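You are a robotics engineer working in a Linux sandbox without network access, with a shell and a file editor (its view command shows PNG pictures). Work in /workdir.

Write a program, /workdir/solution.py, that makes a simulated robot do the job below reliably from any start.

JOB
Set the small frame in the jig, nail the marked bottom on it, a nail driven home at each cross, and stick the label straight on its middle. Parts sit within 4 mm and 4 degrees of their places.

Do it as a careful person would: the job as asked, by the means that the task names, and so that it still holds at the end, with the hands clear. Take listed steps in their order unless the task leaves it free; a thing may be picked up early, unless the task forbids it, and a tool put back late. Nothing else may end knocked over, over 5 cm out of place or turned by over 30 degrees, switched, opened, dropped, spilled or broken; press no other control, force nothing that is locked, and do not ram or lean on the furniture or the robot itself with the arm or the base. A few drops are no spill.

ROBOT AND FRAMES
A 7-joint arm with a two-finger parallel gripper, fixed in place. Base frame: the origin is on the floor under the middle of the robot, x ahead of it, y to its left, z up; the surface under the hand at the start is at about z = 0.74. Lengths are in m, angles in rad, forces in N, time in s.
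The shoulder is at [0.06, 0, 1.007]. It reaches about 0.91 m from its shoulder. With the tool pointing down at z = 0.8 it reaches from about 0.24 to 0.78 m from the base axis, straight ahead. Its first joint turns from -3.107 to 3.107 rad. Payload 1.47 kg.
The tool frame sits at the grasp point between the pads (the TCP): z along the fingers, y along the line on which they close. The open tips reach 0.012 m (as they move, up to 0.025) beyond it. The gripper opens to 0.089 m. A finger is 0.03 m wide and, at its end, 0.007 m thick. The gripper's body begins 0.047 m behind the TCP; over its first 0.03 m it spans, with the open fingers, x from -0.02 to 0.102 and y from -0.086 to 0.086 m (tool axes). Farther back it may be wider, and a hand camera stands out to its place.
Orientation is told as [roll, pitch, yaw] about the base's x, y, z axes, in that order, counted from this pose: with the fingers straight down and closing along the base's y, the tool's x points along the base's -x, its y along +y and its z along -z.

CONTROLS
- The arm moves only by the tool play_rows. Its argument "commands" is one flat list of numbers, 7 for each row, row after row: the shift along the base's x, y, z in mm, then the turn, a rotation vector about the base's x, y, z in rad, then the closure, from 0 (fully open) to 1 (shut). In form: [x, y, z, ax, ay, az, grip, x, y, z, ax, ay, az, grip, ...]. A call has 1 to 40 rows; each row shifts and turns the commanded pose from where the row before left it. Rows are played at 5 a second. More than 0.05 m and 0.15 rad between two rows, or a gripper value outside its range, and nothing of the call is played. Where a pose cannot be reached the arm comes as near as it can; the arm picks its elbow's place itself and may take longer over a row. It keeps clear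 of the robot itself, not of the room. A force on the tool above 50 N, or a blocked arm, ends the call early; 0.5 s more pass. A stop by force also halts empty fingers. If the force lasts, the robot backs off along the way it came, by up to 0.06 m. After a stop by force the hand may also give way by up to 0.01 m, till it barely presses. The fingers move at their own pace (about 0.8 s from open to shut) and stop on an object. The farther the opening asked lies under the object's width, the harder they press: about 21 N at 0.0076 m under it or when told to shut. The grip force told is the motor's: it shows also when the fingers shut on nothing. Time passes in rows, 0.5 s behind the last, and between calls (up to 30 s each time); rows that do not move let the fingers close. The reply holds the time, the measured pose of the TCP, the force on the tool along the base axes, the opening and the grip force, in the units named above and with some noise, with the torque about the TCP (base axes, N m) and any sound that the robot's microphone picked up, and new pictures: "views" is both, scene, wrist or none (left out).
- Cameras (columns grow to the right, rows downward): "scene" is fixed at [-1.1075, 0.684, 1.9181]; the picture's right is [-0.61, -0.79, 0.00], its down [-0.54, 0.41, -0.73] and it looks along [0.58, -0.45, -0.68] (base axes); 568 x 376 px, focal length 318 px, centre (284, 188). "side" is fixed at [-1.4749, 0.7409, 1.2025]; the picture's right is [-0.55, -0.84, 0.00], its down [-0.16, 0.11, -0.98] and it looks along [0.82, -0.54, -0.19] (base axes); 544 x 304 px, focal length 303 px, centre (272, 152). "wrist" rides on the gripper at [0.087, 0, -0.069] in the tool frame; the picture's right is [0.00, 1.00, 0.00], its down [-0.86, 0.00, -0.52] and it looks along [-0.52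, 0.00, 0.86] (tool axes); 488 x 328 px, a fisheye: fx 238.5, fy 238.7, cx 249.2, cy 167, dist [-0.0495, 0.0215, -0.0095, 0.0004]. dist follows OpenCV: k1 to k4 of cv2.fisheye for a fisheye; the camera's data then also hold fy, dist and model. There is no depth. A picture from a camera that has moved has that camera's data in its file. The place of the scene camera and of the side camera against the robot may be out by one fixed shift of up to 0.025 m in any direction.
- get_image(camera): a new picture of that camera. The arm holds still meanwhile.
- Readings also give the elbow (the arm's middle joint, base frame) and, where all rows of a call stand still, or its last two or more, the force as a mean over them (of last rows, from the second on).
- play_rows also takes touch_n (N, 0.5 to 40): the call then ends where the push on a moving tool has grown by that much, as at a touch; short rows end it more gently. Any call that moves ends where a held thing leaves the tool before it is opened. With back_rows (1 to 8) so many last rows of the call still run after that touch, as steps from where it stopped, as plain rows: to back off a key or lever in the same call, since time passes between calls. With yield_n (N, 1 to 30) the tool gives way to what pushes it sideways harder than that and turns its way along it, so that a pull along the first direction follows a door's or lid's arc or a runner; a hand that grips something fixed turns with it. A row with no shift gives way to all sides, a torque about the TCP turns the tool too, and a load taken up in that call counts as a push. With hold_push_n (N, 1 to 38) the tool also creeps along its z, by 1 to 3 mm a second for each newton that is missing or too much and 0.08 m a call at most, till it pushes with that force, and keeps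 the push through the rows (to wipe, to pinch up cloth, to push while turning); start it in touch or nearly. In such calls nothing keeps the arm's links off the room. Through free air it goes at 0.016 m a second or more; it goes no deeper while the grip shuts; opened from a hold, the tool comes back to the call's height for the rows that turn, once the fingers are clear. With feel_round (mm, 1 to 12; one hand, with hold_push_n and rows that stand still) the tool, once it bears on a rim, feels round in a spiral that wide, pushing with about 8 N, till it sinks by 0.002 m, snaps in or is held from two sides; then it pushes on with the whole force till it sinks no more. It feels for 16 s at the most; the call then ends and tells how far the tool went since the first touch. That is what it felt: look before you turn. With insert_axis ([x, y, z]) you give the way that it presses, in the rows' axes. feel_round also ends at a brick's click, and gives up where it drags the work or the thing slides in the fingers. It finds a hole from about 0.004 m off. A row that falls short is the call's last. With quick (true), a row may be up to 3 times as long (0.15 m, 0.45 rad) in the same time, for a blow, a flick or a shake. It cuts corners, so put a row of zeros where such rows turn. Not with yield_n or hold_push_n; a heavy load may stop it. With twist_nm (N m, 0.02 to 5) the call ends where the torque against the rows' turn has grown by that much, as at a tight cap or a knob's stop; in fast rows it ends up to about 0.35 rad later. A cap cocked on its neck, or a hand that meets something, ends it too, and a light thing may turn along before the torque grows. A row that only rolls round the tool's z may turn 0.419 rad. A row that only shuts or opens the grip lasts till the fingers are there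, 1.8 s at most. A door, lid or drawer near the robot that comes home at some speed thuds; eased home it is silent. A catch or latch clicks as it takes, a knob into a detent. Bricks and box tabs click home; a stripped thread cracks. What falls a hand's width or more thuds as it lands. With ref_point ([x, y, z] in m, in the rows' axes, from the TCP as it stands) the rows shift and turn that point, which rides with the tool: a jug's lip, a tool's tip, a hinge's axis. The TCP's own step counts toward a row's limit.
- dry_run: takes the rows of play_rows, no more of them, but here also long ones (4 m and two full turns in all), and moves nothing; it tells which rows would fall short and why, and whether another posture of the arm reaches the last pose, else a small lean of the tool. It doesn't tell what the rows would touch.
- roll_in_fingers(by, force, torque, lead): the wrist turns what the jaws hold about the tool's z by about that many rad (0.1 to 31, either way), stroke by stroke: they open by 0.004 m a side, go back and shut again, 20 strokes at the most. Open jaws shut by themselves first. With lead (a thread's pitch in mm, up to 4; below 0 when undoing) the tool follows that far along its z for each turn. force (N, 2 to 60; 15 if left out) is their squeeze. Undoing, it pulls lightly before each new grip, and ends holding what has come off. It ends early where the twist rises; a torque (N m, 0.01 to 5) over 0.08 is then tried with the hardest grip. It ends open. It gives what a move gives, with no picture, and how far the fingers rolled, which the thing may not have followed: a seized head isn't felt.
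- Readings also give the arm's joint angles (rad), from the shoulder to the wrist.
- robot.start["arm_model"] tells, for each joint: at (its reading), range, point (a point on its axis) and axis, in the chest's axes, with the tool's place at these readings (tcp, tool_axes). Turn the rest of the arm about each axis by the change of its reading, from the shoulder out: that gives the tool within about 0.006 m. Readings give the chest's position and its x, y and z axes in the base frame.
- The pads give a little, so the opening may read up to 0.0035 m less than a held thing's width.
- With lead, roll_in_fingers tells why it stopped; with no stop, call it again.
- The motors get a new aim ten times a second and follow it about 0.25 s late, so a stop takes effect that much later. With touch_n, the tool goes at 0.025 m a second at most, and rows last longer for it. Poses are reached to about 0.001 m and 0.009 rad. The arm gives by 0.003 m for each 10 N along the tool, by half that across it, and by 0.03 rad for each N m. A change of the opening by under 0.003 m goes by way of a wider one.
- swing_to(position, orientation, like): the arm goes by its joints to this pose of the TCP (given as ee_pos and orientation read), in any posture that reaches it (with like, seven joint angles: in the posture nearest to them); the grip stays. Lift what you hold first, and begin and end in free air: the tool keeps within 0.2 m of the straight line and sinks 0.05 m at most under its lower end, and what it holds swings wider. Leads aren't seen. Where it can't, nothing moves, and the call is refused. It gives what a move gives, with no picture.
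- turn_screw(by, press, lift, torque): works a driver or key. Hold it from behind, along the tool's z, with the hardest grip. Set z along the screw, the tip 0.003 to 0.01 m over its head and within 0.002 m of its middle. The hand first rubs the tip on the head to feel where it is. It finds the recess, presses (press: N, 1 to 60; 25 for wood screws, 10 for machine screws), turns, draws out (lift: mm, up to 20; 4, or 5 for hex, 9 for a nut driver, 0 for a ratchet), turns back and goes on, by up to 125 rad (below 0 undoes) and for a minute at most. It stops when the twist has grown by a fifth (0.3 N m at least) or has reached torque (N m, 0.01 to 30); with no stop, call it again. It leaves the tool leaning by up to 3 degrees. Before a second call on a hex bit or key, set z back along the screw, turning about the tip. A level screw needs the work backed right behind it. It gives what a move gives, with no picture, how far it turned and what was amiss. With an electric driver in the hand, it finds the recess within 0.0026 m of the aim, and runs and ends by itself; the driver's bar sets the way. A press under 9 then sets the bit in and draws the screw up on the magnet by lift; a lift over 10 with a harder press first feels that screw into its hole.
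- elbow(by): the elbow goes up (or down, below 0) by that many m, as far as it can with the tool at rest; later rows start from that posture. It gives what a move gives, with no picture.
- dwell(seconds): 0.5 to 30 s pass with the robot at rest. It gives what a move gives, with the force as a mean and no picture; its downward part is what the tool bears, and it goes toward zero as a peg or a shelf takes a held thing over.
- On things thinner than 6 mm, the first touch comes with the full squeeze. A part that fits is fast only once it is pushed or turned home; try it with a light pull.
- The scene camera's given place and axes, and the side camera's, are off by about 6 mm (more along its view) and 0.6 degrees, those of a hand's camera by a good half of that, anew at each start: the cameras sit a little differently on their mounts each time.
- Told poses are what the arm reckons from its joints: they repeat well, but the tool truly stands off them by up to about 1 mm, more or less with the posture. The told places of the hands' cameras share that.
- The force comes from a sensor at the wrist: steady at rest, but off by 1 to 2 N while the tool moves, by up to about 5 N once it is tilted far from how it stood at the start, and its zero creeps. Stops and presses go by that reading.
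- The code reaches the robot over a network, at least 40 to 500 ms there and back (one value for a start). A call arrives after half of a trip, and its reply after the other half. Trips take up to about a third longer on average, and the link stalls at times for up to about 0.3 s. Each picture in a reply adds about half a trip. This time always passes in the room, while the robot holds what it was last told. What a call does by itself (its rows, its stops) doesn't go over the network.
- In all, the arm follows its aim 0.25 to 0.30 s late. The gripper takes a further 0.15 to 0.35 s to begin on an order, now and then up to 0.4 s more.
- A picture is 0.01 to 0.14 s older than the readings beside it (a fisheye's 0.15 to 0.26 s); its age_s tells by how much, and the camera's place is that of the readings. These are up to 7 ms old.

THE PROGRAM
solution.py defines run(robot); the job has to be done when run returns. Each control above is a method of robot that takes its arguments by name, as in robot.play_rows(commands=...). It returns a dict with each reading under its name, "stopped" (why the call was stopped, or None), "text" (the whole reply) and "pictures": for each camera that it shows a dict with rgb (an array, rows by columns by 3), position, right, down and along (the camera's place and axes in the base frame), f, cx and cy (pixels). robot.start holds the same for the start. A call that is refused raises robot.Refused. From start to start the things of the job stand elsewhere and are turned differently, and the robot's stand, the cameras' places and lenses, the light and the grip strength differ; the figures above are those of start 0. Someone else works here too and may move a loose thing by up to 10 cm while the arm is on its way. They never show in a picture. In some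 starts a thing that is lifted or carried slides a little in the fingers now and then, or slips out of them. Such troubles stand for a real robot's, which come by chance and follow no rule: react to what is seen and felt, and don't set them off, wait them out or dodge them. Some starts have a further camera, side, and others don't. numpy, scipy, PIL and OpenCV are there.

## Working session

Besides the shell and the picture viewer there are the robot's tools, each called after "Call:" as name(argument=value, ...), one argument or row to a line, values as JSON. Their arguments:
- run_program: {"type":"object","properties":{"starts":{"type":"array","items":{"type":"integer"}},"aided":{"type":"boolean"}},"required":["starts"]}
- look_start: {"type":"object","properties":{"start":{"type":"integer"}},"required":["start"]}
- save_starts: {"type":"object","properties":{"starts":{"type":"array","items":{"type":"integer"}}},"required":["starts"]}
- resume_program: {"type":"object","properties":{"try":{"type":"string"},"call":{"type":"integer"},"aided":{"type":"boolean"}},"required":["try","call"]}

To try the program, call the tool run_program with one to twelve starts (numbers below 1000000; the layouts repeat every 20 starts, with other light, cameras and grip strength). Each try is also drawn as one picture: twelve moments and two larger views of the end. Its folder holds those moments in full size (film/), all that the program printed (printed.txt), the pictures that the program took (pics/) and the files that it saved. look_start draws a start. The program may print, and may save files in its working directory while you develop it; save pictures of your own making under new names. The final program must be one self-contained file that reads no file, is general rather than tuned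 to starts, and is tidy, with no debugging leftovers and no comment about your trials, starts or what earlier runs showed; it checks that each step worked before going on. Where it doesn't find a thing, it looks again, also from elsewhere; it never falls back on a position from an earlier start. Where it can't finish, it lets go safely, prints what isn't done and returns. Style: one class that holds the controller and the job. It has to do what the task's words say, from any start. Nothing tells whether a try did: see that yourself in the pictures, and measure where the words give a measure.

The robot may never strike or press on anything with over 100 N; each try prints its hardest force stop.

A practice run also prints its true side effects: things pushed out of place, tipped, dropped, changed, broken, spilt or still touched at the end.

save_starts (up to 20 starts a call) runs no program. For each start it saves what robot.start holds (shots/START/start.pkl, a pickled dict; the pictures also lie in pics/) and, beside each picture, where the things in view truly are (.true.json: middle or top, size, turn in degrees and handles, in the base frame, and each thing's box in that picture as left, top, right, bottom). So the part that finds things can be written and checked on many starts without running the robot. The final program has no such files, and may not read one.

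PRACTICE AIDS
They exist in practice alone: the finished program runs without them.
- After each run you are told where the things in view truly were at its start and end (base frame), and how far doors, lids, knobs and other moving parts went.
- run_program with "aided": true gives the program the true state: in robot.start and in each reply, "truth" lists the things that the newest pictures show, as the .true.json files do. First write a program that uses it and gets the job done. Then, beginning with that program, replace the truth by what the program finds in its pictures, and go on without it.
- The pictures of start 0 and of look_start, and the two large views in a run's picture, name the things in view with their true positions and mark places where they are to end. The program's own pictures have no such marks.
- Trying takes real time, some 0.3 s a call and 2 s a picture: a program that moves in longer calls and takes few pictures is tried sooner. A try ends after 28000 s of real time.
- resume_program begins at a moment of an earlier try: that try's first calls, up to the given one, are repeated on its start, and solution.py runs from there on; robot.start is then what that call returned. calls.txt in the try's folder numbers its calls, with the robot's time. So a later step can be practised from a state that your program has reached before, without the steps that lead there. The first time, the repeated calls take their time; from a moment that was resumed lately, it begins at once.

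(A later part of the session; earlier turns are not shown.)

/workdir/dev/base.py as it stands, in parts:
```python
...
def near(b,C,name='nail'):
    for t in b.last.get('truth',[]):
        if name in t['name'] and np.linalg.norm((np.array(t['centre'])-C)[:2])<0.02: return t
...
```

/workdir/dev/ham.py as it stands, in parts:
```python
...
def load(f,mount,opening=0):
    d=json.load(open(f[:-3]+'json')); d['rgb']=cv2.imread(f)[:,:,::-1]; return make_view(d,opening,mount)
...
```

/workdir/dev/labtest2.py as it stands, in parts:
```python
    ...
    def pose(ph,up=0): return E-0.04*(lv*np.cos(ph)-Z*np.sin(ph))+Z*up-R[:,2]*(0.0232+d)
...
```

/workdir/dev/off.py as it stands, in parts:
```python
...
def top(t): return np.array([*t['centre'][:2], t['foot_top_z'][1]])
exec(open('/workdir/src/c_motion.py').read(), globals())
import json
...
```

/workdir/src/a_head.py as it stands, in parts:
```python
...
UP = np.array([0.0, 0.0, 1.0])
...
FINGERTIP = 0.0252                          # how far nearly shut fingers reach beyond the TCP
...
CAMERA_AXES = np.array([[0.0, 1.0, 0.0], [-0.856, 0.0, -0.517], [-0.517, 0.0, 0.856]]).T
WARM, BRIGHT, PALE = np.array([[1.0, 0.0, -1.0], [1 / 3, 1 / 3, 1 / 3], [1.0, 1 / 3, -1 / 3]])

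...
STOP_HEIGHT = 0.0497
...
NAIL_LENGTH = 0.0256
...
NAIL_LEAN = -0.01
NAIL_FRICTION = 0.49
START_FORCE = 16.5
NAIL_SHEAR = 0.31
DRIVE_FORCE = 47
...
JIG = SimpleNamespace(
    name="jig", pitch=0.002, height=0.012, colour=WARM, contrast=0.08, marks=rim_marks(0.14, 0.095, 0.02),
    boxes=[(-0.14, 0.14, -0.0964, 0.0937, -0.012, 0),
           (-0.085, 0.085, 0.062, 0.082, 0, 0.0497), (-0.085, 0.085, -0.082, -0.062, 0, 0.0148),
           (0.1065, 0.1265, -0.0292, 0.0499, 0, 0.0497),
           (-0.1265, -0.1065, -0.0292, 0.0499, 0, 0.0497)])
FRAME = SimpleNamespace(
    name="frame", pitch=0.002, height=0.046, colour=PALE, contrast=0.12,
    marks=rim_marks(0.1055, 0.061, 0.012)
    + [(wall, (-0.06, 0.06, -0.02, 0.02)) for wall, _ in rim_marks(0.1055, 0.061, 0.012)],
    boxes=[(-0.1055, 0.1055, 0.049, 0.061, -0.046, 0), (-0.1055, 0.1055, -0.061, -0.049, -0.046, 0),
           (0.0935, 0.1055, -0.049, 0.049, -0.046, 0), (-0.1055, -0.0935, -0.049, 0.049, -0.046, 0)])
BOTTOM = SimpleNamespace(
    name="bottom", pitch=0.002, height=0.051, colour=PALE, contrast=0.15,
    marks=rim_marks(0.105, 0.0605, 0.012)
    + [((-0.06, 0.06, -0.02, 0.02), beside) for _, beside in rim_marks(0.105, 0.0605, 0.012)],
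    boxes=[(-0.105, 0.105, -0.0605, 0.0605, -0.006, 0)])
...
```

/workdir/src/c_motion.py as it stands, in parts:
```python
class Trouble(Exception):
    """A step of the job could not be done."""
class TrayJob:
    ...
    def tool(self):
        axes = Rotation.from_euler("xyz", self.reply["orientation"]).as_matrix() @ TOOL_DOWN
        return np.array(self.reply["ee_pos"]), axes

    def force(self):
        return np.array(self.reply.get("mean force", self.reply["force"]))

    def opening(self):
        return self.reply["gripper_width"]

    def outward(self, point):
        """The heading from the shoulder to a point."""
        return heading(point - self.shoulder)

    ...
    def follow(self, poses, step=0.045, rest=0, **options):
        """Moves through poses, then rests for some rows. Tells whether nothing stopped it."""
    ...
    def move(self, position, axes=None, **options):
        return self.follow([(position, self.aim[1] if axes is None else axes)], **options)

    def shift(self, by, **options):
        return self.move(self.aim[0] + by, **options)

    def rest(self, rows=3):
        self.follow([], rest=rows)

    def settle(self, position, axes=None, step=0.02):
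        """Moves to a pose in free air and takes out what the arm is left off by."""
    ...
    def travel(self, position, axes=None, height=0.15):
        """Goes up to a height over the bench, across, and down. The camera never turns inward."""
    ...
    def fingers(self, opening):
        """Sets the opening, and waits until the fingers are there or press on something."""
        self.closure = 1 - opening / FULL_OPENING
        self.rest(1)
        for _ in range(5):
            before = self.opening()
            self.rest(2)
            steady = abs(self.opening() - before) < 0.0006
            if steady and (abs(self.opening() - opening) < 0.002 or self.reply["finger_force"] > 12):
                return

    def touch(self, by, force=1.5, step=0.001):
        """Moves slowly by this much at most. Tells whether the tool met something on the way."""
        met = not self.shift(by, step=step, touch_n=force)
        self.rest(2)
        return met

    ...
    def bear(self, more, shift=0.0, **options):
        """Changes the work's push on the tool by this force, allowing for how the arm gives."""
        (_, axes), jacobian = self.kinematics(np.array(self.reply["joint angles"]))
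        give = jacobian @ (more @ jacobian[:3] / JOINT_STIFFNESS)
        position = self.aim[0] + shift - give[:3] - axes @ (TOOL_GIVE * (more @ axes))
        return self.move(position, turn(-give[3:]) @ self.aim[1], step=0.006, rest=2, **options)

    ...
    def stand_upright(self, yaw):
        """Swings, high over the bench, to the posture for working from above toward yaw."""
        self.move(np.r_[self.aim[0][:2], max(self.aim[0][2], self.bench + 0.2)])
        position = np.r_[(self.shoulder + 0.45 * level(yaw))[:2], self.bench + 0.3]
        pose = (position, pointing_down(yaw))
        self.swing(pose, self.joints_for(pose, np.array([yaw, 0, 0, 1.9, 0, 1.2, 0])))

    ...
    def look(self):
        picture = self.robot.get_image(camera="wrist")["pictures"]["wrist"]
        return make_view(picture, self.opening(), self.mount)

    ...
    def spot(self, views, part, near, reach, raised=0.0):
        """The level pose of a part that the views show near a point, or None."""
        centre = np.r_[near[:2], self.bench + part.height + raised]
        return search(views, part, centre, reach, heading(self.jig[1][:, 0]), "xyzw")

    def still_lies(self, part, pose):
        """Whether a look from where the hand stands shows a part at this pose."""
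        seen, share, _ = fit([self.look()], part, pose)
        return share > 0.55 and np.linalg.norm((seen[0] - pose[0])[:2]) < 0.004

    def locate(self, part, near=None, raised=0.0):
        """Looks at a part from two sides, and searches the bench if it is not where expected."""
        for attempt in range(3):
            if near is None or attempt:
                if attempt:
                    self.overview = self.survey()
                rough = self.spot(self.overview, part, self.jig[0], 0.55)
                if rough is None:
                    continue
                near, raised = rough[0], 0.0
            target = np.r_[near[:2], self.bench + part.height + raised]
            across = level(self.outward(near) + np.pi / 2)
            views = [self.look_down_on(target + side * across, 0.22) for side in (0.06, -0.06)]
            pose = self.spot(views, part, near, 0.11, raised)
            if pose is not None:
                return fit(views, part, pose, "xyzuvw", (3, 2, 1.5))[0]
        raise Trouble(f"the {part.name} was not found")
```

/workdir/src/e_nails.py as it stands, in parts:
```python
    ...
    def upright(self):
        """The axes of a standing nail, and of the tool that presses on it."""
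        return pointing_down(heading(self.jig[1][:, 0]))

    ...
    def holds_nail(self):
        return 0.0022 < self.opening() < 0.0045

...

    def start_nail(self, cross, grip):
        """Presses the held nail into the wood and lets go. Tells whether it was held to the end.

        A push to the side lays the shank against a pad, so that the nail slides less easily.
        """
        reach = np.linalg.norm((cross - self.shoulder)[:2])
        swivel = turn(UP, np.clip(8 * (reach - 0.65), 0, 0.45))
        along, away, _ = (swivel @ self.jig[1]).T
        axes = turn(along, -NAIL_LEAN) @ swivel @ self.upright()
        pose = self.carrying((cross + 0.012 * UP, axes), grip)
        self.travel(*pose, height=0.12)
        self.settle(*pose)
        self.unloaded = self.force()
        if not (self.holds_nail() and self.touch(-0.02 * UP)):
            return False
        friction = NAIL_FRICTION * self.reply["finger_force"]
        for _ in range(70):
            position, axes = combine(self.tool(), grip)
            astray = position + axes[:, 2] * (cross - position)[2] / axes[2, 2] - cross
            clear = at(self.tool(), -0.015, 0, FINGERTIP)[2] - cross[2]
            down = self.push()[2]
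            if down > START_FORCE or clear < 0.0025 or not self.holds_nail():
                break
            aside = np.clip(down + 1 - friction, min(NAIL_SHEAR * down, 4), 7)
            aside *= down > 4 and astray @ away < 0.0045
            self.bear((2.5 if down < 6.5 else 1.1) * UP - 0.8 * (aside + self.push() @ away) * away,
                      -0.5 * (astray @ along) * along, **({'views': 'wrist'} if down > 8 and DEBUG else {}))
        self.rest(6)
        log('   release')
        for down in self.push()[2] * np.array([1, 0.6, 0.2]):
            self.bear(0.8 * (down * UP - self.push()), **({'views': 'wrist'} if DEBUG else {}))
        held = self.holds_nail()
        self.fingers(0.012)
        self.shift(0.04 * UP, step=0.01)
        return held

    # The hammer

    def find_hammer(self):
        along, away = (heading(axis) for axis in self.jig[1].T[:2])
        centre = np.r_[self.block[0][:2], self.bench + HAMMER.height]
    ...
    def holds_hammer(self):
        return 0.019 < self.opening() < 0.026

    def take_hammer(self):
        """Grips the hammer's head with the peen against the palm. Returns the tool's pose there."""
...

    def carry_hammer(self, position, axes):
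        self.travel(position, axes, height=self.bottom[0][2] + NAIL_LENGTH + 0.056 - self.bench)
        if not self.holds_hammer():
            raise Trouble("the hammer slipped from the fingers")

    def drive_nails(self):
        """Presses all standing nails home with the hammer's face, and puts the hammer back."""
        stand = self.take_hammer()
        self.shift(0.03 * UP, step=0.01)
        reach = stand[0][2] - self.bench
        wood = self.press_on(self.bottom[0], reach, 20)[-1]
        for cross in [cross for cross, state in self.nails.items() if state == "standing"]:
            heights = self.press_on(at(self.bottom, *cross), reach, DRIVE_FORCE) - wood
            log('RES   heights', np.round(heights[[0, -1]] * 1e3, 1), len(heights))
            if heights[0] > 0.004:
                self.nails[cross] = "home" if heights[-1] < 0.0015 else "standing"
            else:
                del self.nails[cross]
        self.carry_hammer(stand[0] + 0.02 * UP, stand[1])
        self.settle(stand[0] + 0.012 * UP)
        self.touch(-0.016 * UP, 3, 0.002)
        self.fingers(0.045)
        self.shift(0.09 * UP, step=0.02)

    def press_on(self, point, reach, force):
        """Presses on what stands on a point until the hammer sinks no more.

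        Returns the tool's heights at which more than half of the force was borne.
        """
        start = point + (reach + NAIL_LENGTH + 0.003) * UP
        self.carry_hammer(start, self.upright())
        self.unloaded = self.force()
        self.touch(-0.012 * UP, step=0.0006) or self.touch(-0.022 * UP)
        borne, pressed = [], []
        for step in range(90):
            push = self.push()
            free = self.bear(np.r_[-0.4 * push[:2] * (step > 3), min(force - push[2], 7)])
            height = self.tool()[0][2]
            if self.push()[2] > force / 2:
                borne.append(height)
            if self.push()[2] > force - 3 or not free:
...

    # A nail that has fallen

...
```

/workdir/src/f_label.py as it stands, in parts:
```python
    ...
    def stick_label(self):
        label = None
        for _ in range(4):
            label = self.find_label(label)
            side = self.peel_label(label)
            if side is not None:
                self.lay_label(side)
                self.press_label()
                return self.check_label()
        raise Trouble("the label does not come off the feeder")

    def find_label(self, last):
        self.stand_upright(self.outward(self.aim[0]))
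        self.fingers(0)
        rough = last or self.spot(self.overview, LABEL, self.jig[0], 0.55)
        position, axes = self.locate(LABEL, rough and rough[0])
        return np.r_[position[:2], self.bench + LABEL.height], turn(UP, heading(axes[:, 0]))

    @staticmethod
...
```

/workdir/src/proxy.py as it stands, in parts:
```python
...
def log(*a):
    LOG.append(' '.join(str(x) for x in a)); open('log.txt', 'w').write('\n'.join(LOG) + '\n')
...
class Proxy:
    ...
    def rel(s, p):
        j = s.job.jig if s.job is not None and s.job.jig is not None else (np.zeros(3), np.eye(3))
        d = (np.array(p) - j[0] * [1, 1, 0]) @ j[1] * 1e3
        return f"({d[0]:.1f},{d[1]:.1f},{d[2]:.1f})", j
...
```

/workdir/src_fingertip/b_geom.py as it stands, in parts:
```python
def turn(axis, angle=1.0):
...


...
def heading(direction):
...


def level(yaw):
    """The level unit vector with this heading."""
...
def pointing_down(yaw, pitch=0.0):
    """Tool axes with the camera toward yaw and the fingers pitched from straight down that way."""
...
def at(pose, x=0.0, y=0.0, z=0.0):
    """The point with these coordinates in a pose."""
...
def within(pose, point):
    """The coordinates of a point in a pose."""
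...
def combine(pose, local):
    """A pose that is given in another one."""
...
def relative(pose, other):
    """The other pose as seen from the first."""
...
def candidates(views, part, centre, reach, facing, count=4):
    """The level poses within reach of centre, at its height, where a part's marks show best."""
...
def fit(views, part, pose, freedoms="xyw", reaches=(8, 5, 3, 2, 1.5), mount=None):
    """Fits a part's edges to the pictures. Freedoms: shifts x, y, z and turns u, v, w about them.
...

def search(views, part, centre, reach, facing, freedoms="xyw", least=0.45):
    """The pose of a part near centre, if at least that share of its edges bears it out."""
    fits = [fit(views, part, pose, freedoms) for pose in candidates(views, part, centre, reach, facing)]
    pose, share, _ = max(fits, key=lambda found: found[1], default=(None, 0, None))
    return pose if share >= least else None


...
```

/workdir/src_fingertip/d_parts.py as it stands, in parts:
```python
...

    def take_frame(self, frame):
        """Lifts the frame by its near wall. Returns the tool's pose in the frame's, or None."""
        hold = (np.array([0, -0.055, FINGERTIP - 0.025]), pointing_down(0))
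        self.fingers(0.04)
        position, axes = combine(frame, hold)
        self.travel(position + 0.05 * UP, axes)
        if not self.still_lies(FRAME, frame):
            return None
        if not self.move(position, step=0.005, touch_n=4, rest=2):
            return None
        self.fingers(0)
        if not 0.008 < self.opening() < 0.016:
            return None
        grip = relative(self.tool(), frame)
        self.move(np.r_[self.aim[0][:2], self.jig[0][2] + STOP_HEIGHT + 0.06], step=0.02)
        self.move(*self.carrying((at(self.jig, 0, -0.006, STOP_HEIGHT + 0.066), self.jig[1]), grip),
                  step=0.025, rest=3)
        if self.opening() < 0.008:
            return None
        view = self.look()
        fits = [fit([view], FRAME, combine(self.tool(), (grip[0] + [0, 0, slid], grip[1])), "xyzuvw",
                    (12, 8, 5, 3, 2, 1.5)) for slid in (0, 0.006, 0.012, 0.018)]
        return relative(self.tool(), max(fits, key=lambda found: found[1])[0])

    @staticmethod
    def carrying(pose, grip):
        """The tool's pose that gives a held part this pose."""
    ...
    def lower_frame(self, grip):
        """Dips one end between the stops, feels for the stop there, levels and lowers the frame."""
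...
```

```bash
cd /workdir; cat > dev/slide.py <<'E'
import re,sys,glob
for f in sorted(glob.glob(f'/workdir/runs/{sys.argv[1]}_*/log.txt')):
    out=[];cur=None
    for l in open(f):
        m=re.search(r'T\(([-\d.]+),([-\d.]+),([-\d.]+)\)',l)
        if 'touch<start_nail' in l and 'stopped' in l: cur=[[float(x) for x in m.groups()],None]; out.append(cur)
        elif cur and 'start_nail' in l and 'RES' not in l:
            ns=[[float(x) for x in n] for n in re.findall(r'n\(([-\d.]+),([-\d.]+),([-\d.]+)\)t(\d+)z([\d.]+)',l)]
            ns=[n for n in ns if abs(n[0]-cur[0][0])<15 and abs(n[1]-cur[0][1])<15]
            if ns: cur[1]=ns[0]
        elif 'RES start_nail' in l: cur=None
    s=''
    for T,n in out:
        s+=f' z{T[2]-843.5:+.0f}'
        if n: s+=f'({n[0]-82*round(n[0]/82):+.0f},{n[1]-(54.5 if n[1]>0 else -54.5):+.0f})t{n[3]:.0f}d{804-n[4]*1e3:.0f}'
    print(f.split('/')[-2][4:],s)
E
python3 dev/slide.py 092; python3 dev/slide.py 091; python3 dev/slide.py 090
```

```text
start0  z+1(+1,+2)t2d4 z-3(-0,+1)t2d4 z-2(-1,+0)t2d4 z+0(-0,+2)t2d5 z+1(-0,+2)t2d4 z+0(-0,+1)t2d5
start10  z-0(+0,+3)t1d4 z-0(+0,+2)t2d6 z-0(-1,+2)t1d6 z+0(-0,+2)t2d6 z+1(-1,+3)t7d6
start11  z+0(+0,+0)t1d5 z-0(+1,+1)t2d5 z-7(-2,-1)t5d3 z+1(+1,+0)t2d5 z+0(+0,+1)t1d5 z-0(+1,+2)t2d5
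start12  z+1(-0,+3)t1d4 z+2(+1,+1)t2d6 z+1(+1,+2)t2d4 z+1(+1,+1)t2d5 z+2(+1,+2)t1d4 z+1(+2,+2)t3d6
start13  z+0(-1,+3)t1d5 z+1(-1,+1)t2d5 z+2(-0,+3)t1d4 z+1(+0,+2)t2d5 z+1(-0,+1)t2d4 z+0(-1,+2)t2d5
start14  z-2(+1,+2)t1d6 z-2(+2,+2)t2d5 z-2(+1,+2)t1d5 z-1(+2,+0)t2d6 z-1(+1,+1)t1d6 z-2(+1,+1)t2d5
start15  z-1(-1,+2)t2d3 z+0(+0,+1)t2d5 z-1(-1,+2)t1d4 z-1(-1,+2)t2d4 z-0(-1,+2)t2d4 z+0(+0,+1)t2d4
start16  z+2(+2,+2)t2d4 z+1(+2,+2)t2d4 z+1(+1,+2)t2d5 z+2(+2,+2)t4d4 z+2(+2,+1)t1d5 z+2(+0,+1)t3d5
start18  z+1 z+2 z+1 z+0 z+1 z+0
start19 
start260  z+1(+0,+1)t2d3 z+1(+1,+2)t2d3 z+1(-0,+2)t2d3 z+1(+0,+1)t1d3 z+2(-0,+2)t2d3 z+1(-0,+2)t2d3
start5  z+2(-0,+2)t2d6 z+2(+0,+2)t2d6 z+2(-1,+1)t5d4 z+2(-0,+1)t2d5 z+1(+0,+0)t1d6 z+1(+0,+0)t2d6
start0  z+1(+1,+2)t4d3 z+2(+2,+0)t4d4 z+0(+1,+1)t4d4 z+0(+3,+1)t5d5 z+1(+2,+2)t5d5
start1  z+0(-0,+1)t4d4 z+0(+11,-2)t88d2 z+1(-1,+1)t5d4 z-0(+12,+0)t88d2 z+0(+0,-1)t5d4 z+1(+0,+1)t4d3
start11  z+1(-1,+0)t4d4 z+0(-0,-2)t4d5 z+1(+0,-1)t4d2 z+1(+1,+0)t4d5 z+1(-11,+1)t88d1
start12  z+1(+1,-1)t4d4 z+1(-11,+5)t94d2 z+2(+2,+1)t4d5 z+1(+1,+3)t14d1 z+1(+2,-1)t6d4
start2  z+1(+0,-1)t6d4 z+0(+1,+0)t4d3 z+2(-0,-1)t7d3 z+1(+0,+1)t13d0 z+1(+0,-0)t5d6 z+1(+1,+2)t13d0
start260 
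start3  z+0(+1,+1)t5d6 z-0(+1,-0)t4d2 z+1(+2,-1)t4d4 z+0(+2,-1)t5d3 z-0(+1,+0)t5d6 z-0(+0,+1)t4d3
start4  z+0(-0,+1)t4d3 z+1(-0,+1)t6d4 z+0(+0,-2)t4d3 z+0(-0,+1)t4d6 z-0(-0,-1)t4d2 z+1(-0,+1)t5d6
start5  z+2(+0,+3)t14d1 z+2(+1,-2)t5d6 z+2(-1,+2)t14d1 z+2(+1,-2)t6d6 z+2(-9,+4)t88d1 z+2(+0,-2)t5d6
start6  z+0(-0,-0)t5d4 z+1(-0,+4)t12d0 z+1(+0,+0)t4d4 z+0(+0,+0)t5d3 z+1(-0,-2)t5d6 z+0(-1,-1)t5d3
start7  z-1 z-0 z-0 z-0 z+0 z-0
start8  z-1(-0,+0)t4d3 z-1(-2,+0)t4d4 z-2(-12,+4)t88d1 z-1(-2,-1)t4d6 z-1(-2,+0)t4d3 z-1(-2,+0)t4d6
start11  z+1
```

```bash
cd /workdir/runs; for d in 092_*; do echo -n "${d:4} "; awk '/RES parts/{p=1} p' $d/log.txt | grep get_image | grep -o "frame([^)]*) y[-0-9]* t[0-9]* | bottom([^)]*) y[-0-9]*" | sed 's/,775.0) y[-0-9]* t[0-9]* | bottom/ b/; s/,801.0)//; s/frame//' | uniq | tr '\n' ' ' | cut -c1-260; echo; done
```

```text
start0 (0.6,0.9 b(0.6,0.9 y0 (1.3,1.6 b(0.6,0.9 y0 (1.3,1.6 b(1.3,-1.2 y2 (0.6,0.9 b(1.3,0.2 y1 (0.6,-0.5 b(2.0,-3.3 y1 

start10 (-1.4,2.2 b(0.0,2.2 y-0 (-0.7,1.5 b(0.0,2.2 y-0 (-1.4,2.2 b(0.0,2.2 y-0 (0.0,0.8 b(1.4,0.8 y-0 

start11 (-1.0,0.9 b(0.0,0.9 y0 (-1.0,0.9 b(1.0,-0.1 y0 (-1.0,0.9 b(1.0,0.9 y0 (0.0,-1.1 b(1.0,-2.1 y0 (0.0,-1.1 b(1.0,-1.1 y0 

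start12 (-0.0,1.0 b(1.4,-0.4 y0 (-0.7,0.3 b(-0.0,1.0 y0 (-0.7,0.3 b(-0.7,0.3 y0 (0.7,-1.1 b(-0.0,-0.4 y0 

start13 (-0.5,0.6 b(-0.5,0.6 y0 (-0.5,0.6 b(-1.2,1.3 y0 (-1.2,1.3 b(-1.2,1.3 y0 (-0.5,0.6 b(-1.2,1.3 y0 (-0.4,-0.8 b(0.3,-1.5 y0 

start14 (0.2,0.8 b(0.9,0.1 y0 (0.2,0.8 b(1.6,0.8 y0 (-0.5,-1.3 b(0.9,-1.3 y0 

start15 (-1.7,1.4 b(0.3,1.4 y-0 (-1.7,-0.6 b(0.3,-0.6 y-0 

start16 (-0.6,1.0 b(1.6,0.3 y0 (0.1,0.3 b(1.6,0.3 y0 (0.1,0.3 b(2.3,1.0 y0 (-0.6,1.0 b(1.6,1.7 y0 

start18 (-0.2,0.6 b(-0.2,0.6 y-0 (-0.2,0.6 b(-0.2,2.0 y-0 (-0.2,0.6 b(0.5,1.3 y-0 (-0.2,0.6 b(-0.2,2.0 y-0 (-0.2,0.6 b(0.5,1.3 y-0 (0.5,-0.1 b(0.5,-0.1 y-0 

start19 
start260 (-0.4,1.1 b(0.4,0.4 y-0 (-0.4,1.1 b(-0.4,-0.3 y-0 (-0.4,1.1 b(-0.4,1.1 y-0 (-0.4,1.1 b(0.4,1.8 y-0 (-0.4,1.1 b(-0.4,1.1 y-0 (0.3,-1.0 b(1.1,-1.7 y-0 

start5 (-0.3,0.0 b(-0.3,0.0 y-0 (-0.3,0.0 b(0.4,0.8 y-0 (-0.3,0.0 b(-0.3,1.5 y-0 (1.1,-1.4 b(0.4,-0.7 y-0 
```

```bash
cd /workdir; cat dev/ham.py | head -40; sed -n '/^37 /,$p' runs/091_start260/log.txt | cut -c1-170 | grep "get_image\|fit\|search" | head -30; grep "fit jig" runs/091_start260/log.txt runs/092_start19/log.txt | grep "\["; ls runs/091_start260/pics | tail -26 | grep png | tr '\n' ' '; nproc
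```

```text
import sys,glob,json,pickle,time
src=''.join(open(f).read() for f in ('/workdir/src/a_head.py','/workdir/src/b_geom.py')); exec(src)
np.set_printoptions(precision=1,suppress=True)
def load(f,mount,opening=0):
    d=json.load(open(f[:-3]+'json')); d['rgb']=cv2.imread(f)[:,:,::-1]; return make_view(d,opening,mount)
def overlay(views,part,pose,files,name='/tmp/a.png'):
    ims=[]
    for v,f in zip(views,files):
        a=cv2.resize(cv2.imread(f),None,fx=4,fy=4,interpolation=cv2.INTER_CUBIC); pts,_=edge_points(part.boxes); ok=in_sight(pts,within(pose,v.pose[0]),part.boxes)
        px=(project(v,pose[0]+pts[ok]@pose[1].T)+0.5)*4
        for p in px: cv2.circle(a,tuple(int(x) for x in p),1,(0,255,0),-1)
        c=((project(v,pose[0])+0.5)*4).astype(int); a=cv2.copyMakeBorder(a,250,250,250,250,0); ims.append(a[c[1]:c[1]+500,c[0]:c[0]+500])
    cv2.imwrite(name,np.vstack([np.hstack(ims[:3]),np.hstack(ims[3:6])]))
if __name__=='__main__':
    s=pickle.load(open('/workdir/runs/070_start11/state.pkl','rb'))
    files=[f'/workdir/runs/090_start11/pics/{n}_wrist.png' for n in (188,190,192,195,197,199)]
    views=[load(f,s['mount']) for f in files]
    R=turn(UP,-np.pi/2); true=(np.array([0.328,-0.188,0.788])-0.098*R[:,0],R)
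    for sub in (views,views[:1],views[1:3],views[3:5],[views[0],views[5]]):
        for c in candidates(sub,HAMMER,true[0]+[0.02,0.01,0],0.11,-np.pi/2+0.1):
            p,sh,_=fit(sub,HAMMER,c,'xyw'); print(within(true,c[0])*1e3,within(true,p[0])*1e3,round(np.degrees(heading(p[1][:,0]))+90,1),round(sh,2))
    overlay(views,HAMMER,true,files)
    for d in sorted(glob.glob('/workdir/runs/089*')):
        s=pickle.load(open(d+'/state.pkl','rb')); J=s['jig']; true=(at(J,0.2103,-0.1495,0.036),J[1]); t=time.time()
        for c in candidates(s['overview'],HAMMER,at(J,0.2453,-0.025,0.036),0.3,heading(J[1][:,0])):
            p,sh,_=fit(s['overview'],HAMMER,c,'xyw'); print(d[-6:],within(true,c[0])*1e3,within(true,p[0])*1e3,round(np.degrees(heading(p[1][:,0])-heading(J[1][:,0])),1),round(sh,2),round(time.time()-t,1))
44 locate<set_frame get_image  | frame(-137.5,-55.4,799.0) y-5 t28 | bottom(-299.4,59.9,788.0) y-0 t0 | label(320.0,148.7,816.0) y18 t0
46 locate<set_frame get_image  | frame(-137.5,-55.4,799.0) y-5 t28 | bottom(-299.4,59.9,788.0) y-0 t0 | label(320.0,148.7,816.0) y18 t0
   search frame None
48 survey<locate get_image  | frame(-137.5,-55.4,799.0) y-5 t28 | bottom(-299.4,59.9,788.0) y-0 t0 | label(320.0,148.7,816.0) y18 t0
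50 survey<locate get_image  | frame(-137.5,-55.4,799.0) y-5 t28 | bottom(-299.4,59.9,788.0) y-0 t0 | label(320.0,148.7,816.0) y18 t0
52 survey<locate get_image  | frame(-137.5,-55.4,799.0) y-5 t28 | bottom(-299.4,59.9,788.0) y-0 t0 | label(320.0,148.7,816.0) y18 t0
   fit frame (-139.5,-58.3,797.8) y-4.4 t0.0 share 0.40 
   fit frame (245.0,-95.5,770.1) y89.8 t0.0 share 0.38 
   fit frame (-136.9,21.7,789.1) y-2.1 t0.0 share 0.21 
   fit frame (-28.0,18.6,796.7) y-2.3 t0.0 share 0.26 
   search frame None
54 survey<locate get_image  | frame(-137.5,-55.4,799.0) y-5 t28 | bottom(-299.4,59.9,788.0) y-0 t0 | label(320.0,148.7,816.0) y18 t0
56 survey<locate get_image  | frame(-137.5,-55.4,799.0) y-5 t28 | bottom(-299.4,59.9,788.0) y-0 t0 | label(320.0,148.7,816.0) y18 t0
58 survey<locate get_image  | frame(-137.5,-55.4,799.0) y-5 t28 | bottom(-299.4,59.9,788.0) y-0 t0 | label(320.0,148.7,816.0) y18 t0
   fit frame (-139.9,-58.4,797.6) y-4.6 t0.0 share 0.40 
   fit frame (245.1,-95.2,769.8) y89.7 t0.0 share 0.38 
   fit frame (-26.7,19.0,797.2) y-2.9 t0.0 share 0.25 
   fit frame (-137.0,22.2,789.3) y-2.2 t0.0 share 0.21 
   search frame None
runs/091_start260/log.txt:   fit jig (0.8,-2.8,751.8) y-0.5 t0.0 share 0.81 [ 1.5622  1.834  -1.0539 -3.6975 -8.0907  4.1475]
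runs/092_start19/log.txt:   fit jig (0.5,2.3,751.4) y-0.2 t0.0 share 0.87 [ 1.5856 -3.2482  5.7577  5.209  -2.1054  4.2351]
027_wrist.png 030_wrist.png 032_wrist.png 035_wrist.png 040_wrist.png 055_wrist.png 057_wrist.png 060_wrist.png 062_wrist.png 065_wrist.png 068_wrist.png 070_wrist.png 073_wrist.png 2
```

```bash
cd /workdir; cat > dev/lean.py <<'E'
exec(open('/workdir/dev/ham.py').read().split("if __name__")[0])
def leaning(views, part, pose):
    fits=[]
    for tilt in (0.15,0.45):
        for axis,half in (([0,1,0],0.1),([0,-1,0],0.1),([1,0,0],0.06),([-1,0,0],0.06)):
            fits.append(fit(views,part,(pose[0]+half*np.sin(tilt)*0.8*UP,pose[1]@turn(axis,tilt)),'xyzuvw',(12,8,5,3,2,1.5)))
    return fits
for run,mount,jig,groups in (('091_start260',[1.5622,1.834,-1.0539,-3.6975,-8.0907,4.1475],(0.3231,0.4934),[(55,57),(60,62,65)]),('092_start19',[1.5856,-3.2482,5.7577,5.209,-2.1054,4.2351],(0.3231,0.4234),[(56,58),(61,63,66),(68,71)])):
    J=(np.array([*jig,0.752]),turn(UP,-np.pi/4))
    for g in groups:
        views=[load(f'/workdir/runs/{run}/pics/{n:03d}_wrist.png',np.array(mount)/1e3) for n in g]
        t=time.time()
        for c in candidates(views,FRAME,at(J,z=0.034),0.55,-np.pi/4):
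            fs=leaning(views,FRAME,c); best=max(fs,key=lambda f:f[1])
            print(run,g,within(J,c[0])*1e3,[round(f[1],2) for f in fs],within(J,at(best[0],z=-0.023))*1e3+[0,0,752],round(np.degrees(np.arccos(best[0][1][2,2]))),round(time.time()-t))
E
python3 dev/lean.py
```

```text
091_start260 (55, 57) [-67.2 -63.9  34. ] [np.float64(0.25), np.float64(0.22), np.float64(0.29), np.float64(0.23), np.float64(0.25), np.float64(0.17), np.float64(0.28), np.float64(0.29)] [-79.  -57.2 790.2] 6 3
091_start260 (60, 62, 65) [-139.2  -56.8   34. ] [np.float64(0.46), np.float64(0.51), np.float64(0.91), np.float64(0.35), np.float64(0.31), np.float64(0.38), np.float64(0.91), np.float64(0.37)] [-138.1  -54.4  798.5] 28 3
091_start260 (60, 62, 65) [-135.    23.1   34. ] [np.float64(0.28), np.float64(0.25), np.float64(0.25), np.float64(0.29), np.float64(0.23), np.float64(0.34), np.float64(0.27), np.float64(0.33)] [-125.9   19.3  800.3] 34 6
091_start260 (60, 62, 65) [225.6 -92.9  34. ] [np.float64(0.25), np.float64(0.38), np.float64(0.38), np.float64(0.38), np.float64(0.23), np.float64(0.21), np.float64(0.23), np.float64(0.33)] [244.9 -94.6 749.3] 2 8
091_start260 (60, 62, 65) [-26.7  25.4  34. ] [np.float64(0.31), np.float64(0.35), np.float64(0.32), np.float64(0.29), np.float64(0.27), np.float64(0.32), np.float64(0.31), np.float64(0.28)] [-10.2  14.4 794.3] 11 10
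092_start19 (61, 63, 66) [-208.5 -147.    34. ] [np.float64(0.92), np.float64(0.92), np.float64(0.93), np.float64(0.92), np.float64(0.56), np.float64(0.39), np.float64(0.92), np.float64(0.92)] [-208.1 -145.1  768.1] 6 3
092_start19 (61, 63, 66) [237.9  57.9  34. ] [np.float64(0.24), np.float64(0.27), np.float64(0.28), np.float64(0.24), np.float64(0.23), np.float64(0.26), np.float64(0.26), np.float64(0.29)] [228.5  51.9 788.9] 31 5
092_start19 (61, 63, 66) [ 225.3 -101.8   34. ] [np.float64(0.31), np.float64(0.21), np.float64(0.3), np.float64(0.31), np.float64(0.22), np.float64(0.23), np.float64(0.25), np.float64(0.34)] [247.5 -94.1 781. ] 30 8
092_start19 (61, 63, 66) [278.3 -98.   34. ] [np.float64(0.24), np.float64(0.25), np.float64(0.27), np.float64(0.26), np.float64(0.2), np.float64(0.21), np.float64(0.28), np.float64(0.25)] [275.4 -94.  772.2] 27 10
092_start19 (68, 71) [-208.5 -147.    34. ] [np.float64(0.95), np.float64(0.95), np.float64(0.95), np.float64(0.47), np.float64(0.36), np.float64(0.41), np.float64(0.38), np.float64(0.49)] [-207.6 -145.1  768.4] 6 3
```

```bash
cd /workdir; cp -r src src_092; python3 - <<'E'
import re
def sub(f,a,b):
    s=open('src/'+f).read(); assert s.count(a)==1,(f,a,s.count(a)); open('src/'+f,'w').write(s.replace(a,b))
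sub('b_geom.py','''def search(views, part, centre, reach, facing, freedoms="xyw", least=0.45):
    """The pose of a part near centre, if at least that share of its edges bears it out."""
    fits = [fit(views, part, pose, freedoms) for pose in candidates(views, part, centre, reach, facing)]
    pose, share, _ = max(fits, key=lambda found: found[1], default=(None, 0, None))
    return pose if share >= least else None
''','''def best(fits):
    return max(fits, key=lambda found: found[1], default=(None, 0, None))


def search(views, part, centre, reach, facing, freedoms="xyw", least=0.45, tilts=()):
    """The pose of a part near centre, if at least that share of its edges bears it out.

    Where no level pose fits well, the part is tried leaning to each side by these tilts.
    """
    poses = candidates(views, part, centre, reach, facing)
    pose, share, _ = best([fit(views, part, pose, freedoms) for pose in poses])
    if share < 0.75 and tilts:
        pose, share, _ = best([
            fit(views, part, (position + 0.06 * tilt * UP, axes @ turn(level(side), tilt)),
                "xyzuvw", WIDE_REACHES)
            for position, axes in poses for tilt in tilts for side in np.arange(4) * np.pi / 2])
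        least += 0.15
    return pose if share >= least else None
''')
sub('a_head.py','''WARM, BRIGHT''','''WIDE_REACHES = (12, 8, 5, 3, 2, 1.5)        # pixels within which edges are sought, round by round
WARM, BRIGHT''')
sub('c_motion.py','''        """The level pose of a part that the views show near a point, or None."""
        centre = np.r_[near[:2], self.bench + part.height + raised]
        return search(views, part, centre, reach, heading(self.jig[1][:, 0]), "xyzw")
''','''        """The pose of a part that the views show near a point, or None."""
        centre = np.r_[near[:2], self.bench + part.height + raised]
        return search(views, part, centre, reach, heading(self.jig[1][:, 0]), "xyzw",
                      tilts=(0.15, 0.45) if part is FRAME else ())
''')
sub('c_motion.py','return share > 0.55 and','return share > 0.45 and')
sub('c_motion.py','''                near, raised = rough[0], 0.0
''','''                near, raised = rough[0], max(0, rough[0][2] - self.bench - part.height)
''')
sub('d_parts.py','''        for _ in range(5):
            held = self.take_frame(frame)
            if held is not None:
                self.lower_frame(held)
            self.fingers(0.03)
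            self.shift(0.07 * UP)
            self.fingers(0)
            frame = (self.locate(FRAME, frame[0]) if held is None
                     else self.locate(FRAME, self.jig[0], JIG.height))
''','''        for aside in (0, 0, 0, 0.04, -0.04, 0, 0.04, -0.04):
            grip = self.take_frame(frame, aside)
            if grip is not None:
                self.lower_frame(grip)
            self.fingers(0.03)
            self.shift(-0.07 * self.aim[1][:, 2])
            self.fingers(0)
            frame = (self.locate(FRAME, at(self.tool(), y=0.055)) if grip is None
                     else self.locate(FRAME, self.jig[0], JIG.height))
''')
sub('d_parts.py','''    def take_frame(self, frame):
        """Lifts the frame by its near wall. Returns the tool's pose in the frame's, or None."""
        hold = (np.array([0, -0.055, FINGERTIP - 0.025]), pointing_down(0))
        self.fingers(0.04)
        position, axes = combine(frame, hold)
        self.travel(position + 0.05 * UP, axes)
''','''    def take_frame(self, frame, aside):
        """Carries the frame over the jig by its near wall. Returns its pose in the tool's, or None."""
        self.fingers(0.034)
        position, axes = combine(frame, (np.array([aside, -0.055, FINGERTIP - 0.027]), pointing_down(0)))
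        self.travel(position - 0.05 * axes[:, 2], axes)
''')
sub('d_parts.py','''        self.move(np.r_[self.aim[0][:2], self.jig[0][2] + STOP_HEIGHT + 0.06], step=0.02)
        self.move(*self.carrying((at(self.jig, 0, -0.006, STOP_HEIGHT + 0.066), self.jig[1]), grip),
                  step=0.025, rest=3)
        if self.opening() < 0.008:
            return None
        view = self.look()
        fits = [fit([view], FRAME, combine(self.tool(), (grip[0] + [0, 0, slid], grip[1])), "xyzuvw",
                    (12, 8, 5, 3, 2, 1.5)) for slid in (0, 0.006, 0.012, 0.018)]
        return relative(self.tool(), max(fits, key=lambda found: found[1])[0])
''','''        above = self.carrying((at(self.jig, 0, -0.006, STOP_HEIGHT + 0.07), self.jig[1]), grip)
        lifted = np.r_[position[:2], max(above[0][2], position[2] + 0.04)]
        self.follow([(lifted, axes), (lifted, above[1]), above], step=0.022, rest=3)
        if self.opening() < 0.008:
            return None
        view = self.look()
        pose, _, _ = best([
            fit([view], FRAME, combine(self.tool(), (grip[0] + [0, 0, slid], grip[1])), "xyzuvw",
                WIDE_REACHES) for slid in (0, 0.006, 0.012, 0.018)])
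        return relative(self.tool(), pose)
''')
E
grep -n "def pointing_down" -A3 src/b_geom.py; python3 - <<'E'
exec(open('/workdir/src/a_head.py').read()); exec(open('/workdir/src/b_geom.py').read()); print(pointing_down(0).round(2))
E
```

```text
20:def pointing_down(yaw, pitch=0.0):
21-    """Tool axes with the camera toward yaw and the fingers pitched from straight down that way."""
22-    return turn(UP, yaw + np.pi) @ turn([0, 1, 0], pitch) @ TOOL_DOWN
23-
[[ 1. -0.  0.]
 [-0. -1.  0.]
 [ 0.  0. -1.]]
```

```bash
cd /workdir; cat > dev/ed.py <<'E'
def sub(f,a,b):
    s=open('/workdir/src/'+f).read(); assert s.count(a)==1,(f,a,s.count(a)); open('/workdir/src/'+f,'w').write(s.replace(a,b))
def between(f,a,b,new):
    s=open('/workdir/src/'+f).read(); assert s.count(a)==1,(f,a,s.count(a)); i=s.index(a); j=s.index(b,i) if b else len(s); open('/workdir/src/'+f,'w').write(s[:i]+new+s[j:])
E
python3 - <<'E'
exec(open('/workdir/dev/ed.py').read())
sub('d_parts.py','at(self.tool(), y=0.055)','at(self.tool(), y=-0.055)')
between('e_nails.py','    def start_nail(','    # The hammer','''    def start_nail(self, cross, grip):
        """Presses the held nail into the wood and lets go. Tells whether it was held to the end."""
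        reach = np.linalg.norm((cross - self.shoulder)[:2])
        bearing = turn(UP, np.clip(8 * (reach - 0.65), 0, 0.45)) @ self.jig[1]
        along, away, _ = bearing.T
        cross = cross - 0.001 * away
        axes = turn(along, -NAIL_LEAN) @ pointing_down(heading(along))
        pose = self.carrying((cross + 0.012 * UP, axes), grip)
        self.travel(*pose, height=0.12)
        self.settle(*pose)
        self.unloaded = self.force()
        if not (self.holds_nail() and self.touch(-0.022 * UP)):
            return False
        gone = self.push_nail(cross, grip, along, away)
        if gone < 0.0065 and self.holds_nail():
            self.fingers(0.008)
            self.shift((0.009 - gone) * UP, step=0.002)
            self.fingers(0)
            self.unloaded = self.force() * [0, 0, 1] + self.unloaded * [1, 1, 0]
            self.push_nail(cross, grip, along, away)
        held = self.holds_nail()
        self.fingers(0.012)
        self.shift(0.04 * UP, step=0.01)
        return held

    def push_nail(self, cross, grip, along, away):
        """Pushes till the fingers are near the wood, then eases off. Returns how far they went.

        A push to the side lays the shank against a pad, so that the nail slides less easily.
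        """
        start = self.tool()[0][2]
        friction = NAIL_FRICTION * self.reply["finger_force"]
        for _ in range(70):
            position, axes = combine(self.tool(), grip)
            astray = position + axes[:, 2] * (cross - position)[2] / axes[2, 2] - cross
            clear = at(self.tool(), -0.015, 0, FINGERTIP)[2] - cross[2]
            down = self.push()[2]
            if down > START_FORCE or clear < 0.002 or not self.holds_nail():
                break
            aside = np.clip(down + 1 - friction, min(NAIL_SHEAR * down, 4), 7)
            aside *= down > 4 and astray @ away < 0.0045
            self.bear((2.5 if down < 6.5 else 1.1) * UP - 0.8 * (aside + self.push() @ away) * away,
                      -0.5 * (astray @ along) * along)
        self.rest(6)
        for down in self.push()[2] * np.array([1, 0.6, 0.2]):
            self.bear(0.8 * (down * UP - self.push()))
        return start - self.tool()[0][2]

''')
between('e_nails.py','    def carry_hammer(','    # A nail that has fallen','''    def carry_hammer(self, position, axes):
        self.travel(position, axes, height=self.bottom[0][2] + NAIL_LENGTH + 0.075 - self.bench)
        if not self.holds_hammer():
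            raise Trouble("the hammer slipped from the fingers")

    def drive_nails(self):
        """Presses all standing nails home with the hammer's face, and puts the hammer back."""
        stand = self.take_hammer()
        self.shift(0.03 * UP, step=0.01)
        reach = stand[0][2] - self.bench
        try:
            pressed = {cross: self.press_on(at(self.bottom, *cross), reach, DRIVE_FORCE)
                       for cross, state in self.nails.items() if state == "standing"}
            _, wood = self.press_on(self.bottom[0], reach, 20)
        finally:
            self.carry_hammer(stand[0] + 0.035 * UP, stand[1])
            self.touch(-0.04 * UP, 3, 0.002)
            self.fingers(0.045)
            self.shift(0.09 * UP, step=0.02)
        for cross, (first, last) in pressed.items():
            log('RES   heights', np.round(np.array([first - wood, last - wood]) * 1e3, 1))
            if first - wood < 0.004:
                del self.nails[cross]
            elif last - wood < 0.0015:
                self.nails[cross] = "home"

    def press_on(self, point, reach, force):
        """Presses on what stands on a point until the hammer sinks no more.

        Returns the tool's heights when half of the force was first borne, and at the end.
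        """
        start = point + (reach + NAIL_LENGTH + 0.02) * UP
        self.carry_hammer(start, self.upright())
        self.unloaded = self.force()
        any(self.touch(-depth * UP, step=step)
            for depth, step in ((0.019, 0.002), (0.01, 0.0006), (0.022, 0.0015)))
        borne, pressed = [], []
        for step in range(90):
            push = self.push()
            more = min(force - push[2], 7 if push[2] > 14 else 4)
            free = self.bear(np.r_[-0.4 * push[:2] * (step > 5), more])
            height = self.tool()[0][2]
            if self.push()[2] > force / 2:
                borne.append(height)
            if self.push()[2] > force - 3 or not free:
                pressed.append(height)
            if len(pressed) > 3 and pressed[-4] - height < 0.00015:
                break
        self.move(np.r_[self.tool()[0][:2], start[2]], self.upright(), step=0.01)
        if not borne:
            raise Trouble("the hammer finds nothing to bear on")
        return borne[0], borne[-1]

''')
sub('f_label.py','''        label = None
        for _ in range(4):''','''        self.stand_upright(self.outward(self.aim[0]))
        self.fingers(0)
        position, axes = self.locate(BOTTOM, self.jig[0], 0.013)
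        self.bottom = (np.r_[position[:2], self.bottom[0][2]], turn(UP, heading(axes[:, 0])))
        label = None
        for _ in range(4):''')
s=open('/workdir/src/proxy.py').read()
s+='''def lab(job, px, what):
    job.follow([], rest=1, views='wrist')
    for t in job.reply.get('truth', []):
        if t['name'].endswith('label') or 'bottom' in t['name']:
            j = px.rel(t['centre']); what += f" | {t['name']} {j[0]} y{t['yaw']-np.degrees(heading(j[1][1][:,0])):.0f} t{t['tilt']}"
    log('RES', what)
'''
open('/workdir/src/proxy.py','w').write(s)
E
sed -n '/^690 /,$p' runs/092_start13/log.txt | cut -c1-150 | head -5; sed -n '/RES DONE nail/,$p' runs/092_start13/log.txt | cut -c1-110 | awk 'NR>14' | head -60
```

```text
690 press_on<drive_nails t1074 T(82.2,55.5,864.2) F(-0.2,-2.1,4.1) w22.8 g24 e-0.1 n(82.2,53.8,803.0)t1z0.79
691 press_on<drive_nails t1075 T(82.1,55.5,864.0) F(-0.8,-1.2,9.4) w22.8 g25 e3.3 n(82.2,53.8,803.0)t1z0.79
692 press_on<drive_nails t1076 T(82.1,55.6,863.8) F(-0.5,-0.8,15.7) w22.8 g25 e8.5 n(82.2,53.8,803.0)t1z0.79
693 press_on<drive_nails t1078 T(82.1,55.5,863.6) F(-0.3,-0.2,20.3) w22.8 g25 e13.5 n(82.2,53.8,802.0)t1z0.789
694 press_on<drive_nails t1079 T(82.1,55.9,863.3) F(-0.2,-0.7,26.0) w22.8 g25 e18.5 n(82.2,53.8,802.0)t1z0.789
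803 peel_label<stick_label t1237 T(328.5,-21.4,926.9) F(-0.5,0.1,0.0) w26.0 g0
804 peel_label<stick_label t1238 T(328.5,-21.4,926.9) F(-0.5,0.2,0.0) w26.0 g0
805 peel_label<stick_label t1242 T(298.9,34.4,893.5) F(-0.4,0.1,-0.1) w26.0 g0
806 still_lies<peel_label get_image  | frame(-0.4,-0.8,775.0) y180 t0 | bottom(0.3,-1.5,801.0) y0 t0 | label(3
   fit label (307.2,86.9,814.7) y-9.1 t0.0 share 0.62 
807 peel_label<stick_label t1245 T(295.8,21.5,871.3) F(-0.3,0.4,-0.1) w26.0 g0
808 peel_label<stick_label t1247 T(296.6,20.4,831.2) F(-0.2,0.4,-0.0) w26.0 g0
809 peel_label<stick_label t1249 T(301.0,50.4,831.5) F(-0.1,0.3,-0.1) w26.0 g0
810 peel_label<stick_label t1251 T(300.9,50.2,831.6) F(-0.3,0.2,-0.2) w26.0 g0
811 peel_label<stick_label t1252 T(300.7,48.8,832.6) F(-0.7,-2.9,1.4) w0.4 g21
812 peel_label<stick_label t1254 T(300.7,48.8,832.5) F(-0.9,-4.4,2.8) w0.4 g21
813 peel_label<stick_label t1256 T(303.5,63.8,845.8) F(-1.3,-3.0,4.0) w0.4 g21
814 peel_label<stick_label t1258 T(303.4,63.8,845.8) F(-0.7,-1.0,2.8) w0.4 g21
815 peel_label<stick_label t1260 T(303.4,63.6,845.7) F(-0.2,-0.0,1.4) w0.4 g21
816 peel_label<stick_label t1262 T(303.4,63.7,845.8) F(-0.4,0.2,0.5) w0.4 g21
817 peel_label<stick_label t1263 T(303.3,63.6,845.8) F(0.5,3.3,-2.0) w0.4 g20
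818 peel_label<stick_label t1265 T(303.4,63.5,845.9) F(0.8,4.3,-3.3) w0.4 g21
819 peel_label<stick_label t1267 T(303.3,63.5,845.9) F(0.8,4.0,-3.2) w0.4 g21
820 peel_label<stick_label t1269 T(303.3,63.3,846.0) F(1.8,7.3,-5.6) w0.4 g21
821 peel_label<stick_label t1270 T(303.4,63.4,846.0) F(0.9,4.4,-3.6) w0.4 g21
822 peel_label<stick_label t1272 T(303.2,63.2,846.0) F(1.8,7.4,-5.8) w0.4 g20
823 peel_label<stick_label t1274 T(303.2,63.3,846.1) F(0.8,4.4,-3.6) w0.4 g21
824 peel_label<stick_label t1276 T(303.1,63.1,846.2) F(1.8,7.3,-5.7) w0.4 g20
825 peel_label<stick_label t1278 T(303.1,63.1,846.3) F(0.8,4.3,-3.6) w0.4 g21
826 peel_label<stick_label t1279 T(303.1,63.0,846.4) F(1.6,7.2,-5.6) w0.4 g20
827 peel_label<stick_label t1281 T(303.1,63.1,846.5) F(0.9,4.3,-3.6) w0.4 g20
828 peel_label<stick_label t1283 T(303.2,63.2,846.7) F(1.4,6.7,-5.4) w0.4 g21
829 peel_label<stick_label t1284 T(303.1,63.3,846.8) F(0.8,4.2,-3.6) w0.4 g21
830 peel_label<stick_label t1286 T(303.2,63.2,846.9) F(1.1,4.8,-4.8) w0.4 g21
831 peel_label<stick_label t1288 T(303.2,63.2,847.0) F(1.1,4.6,-4.8) w0.4 g21
832 peel_label<stick_label t1290 T(303.2,63.0,847.1) F(1.0,4.4,-4.6) w0.4 g20
833 peel_label<stick_label t1292 T(303.0,60.7,850.4) F(1.0,4.6,-4.0) w0.4 g21
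834 peel_label<stick_label t1294 T(303.0,60.7,850.2) F(-0.4,-0.3,0.1) w0.4 g21
835 peel_label<stick_label t1295 T(302.9,61.1,851.2) F(-0.3,-0.3,-0.0) w0.4 g21
836 peel_label<stick_label t1298 T(298.1,31.8,891.0) F(-0.5,-0.4,-0.1) w0.4 g21
```

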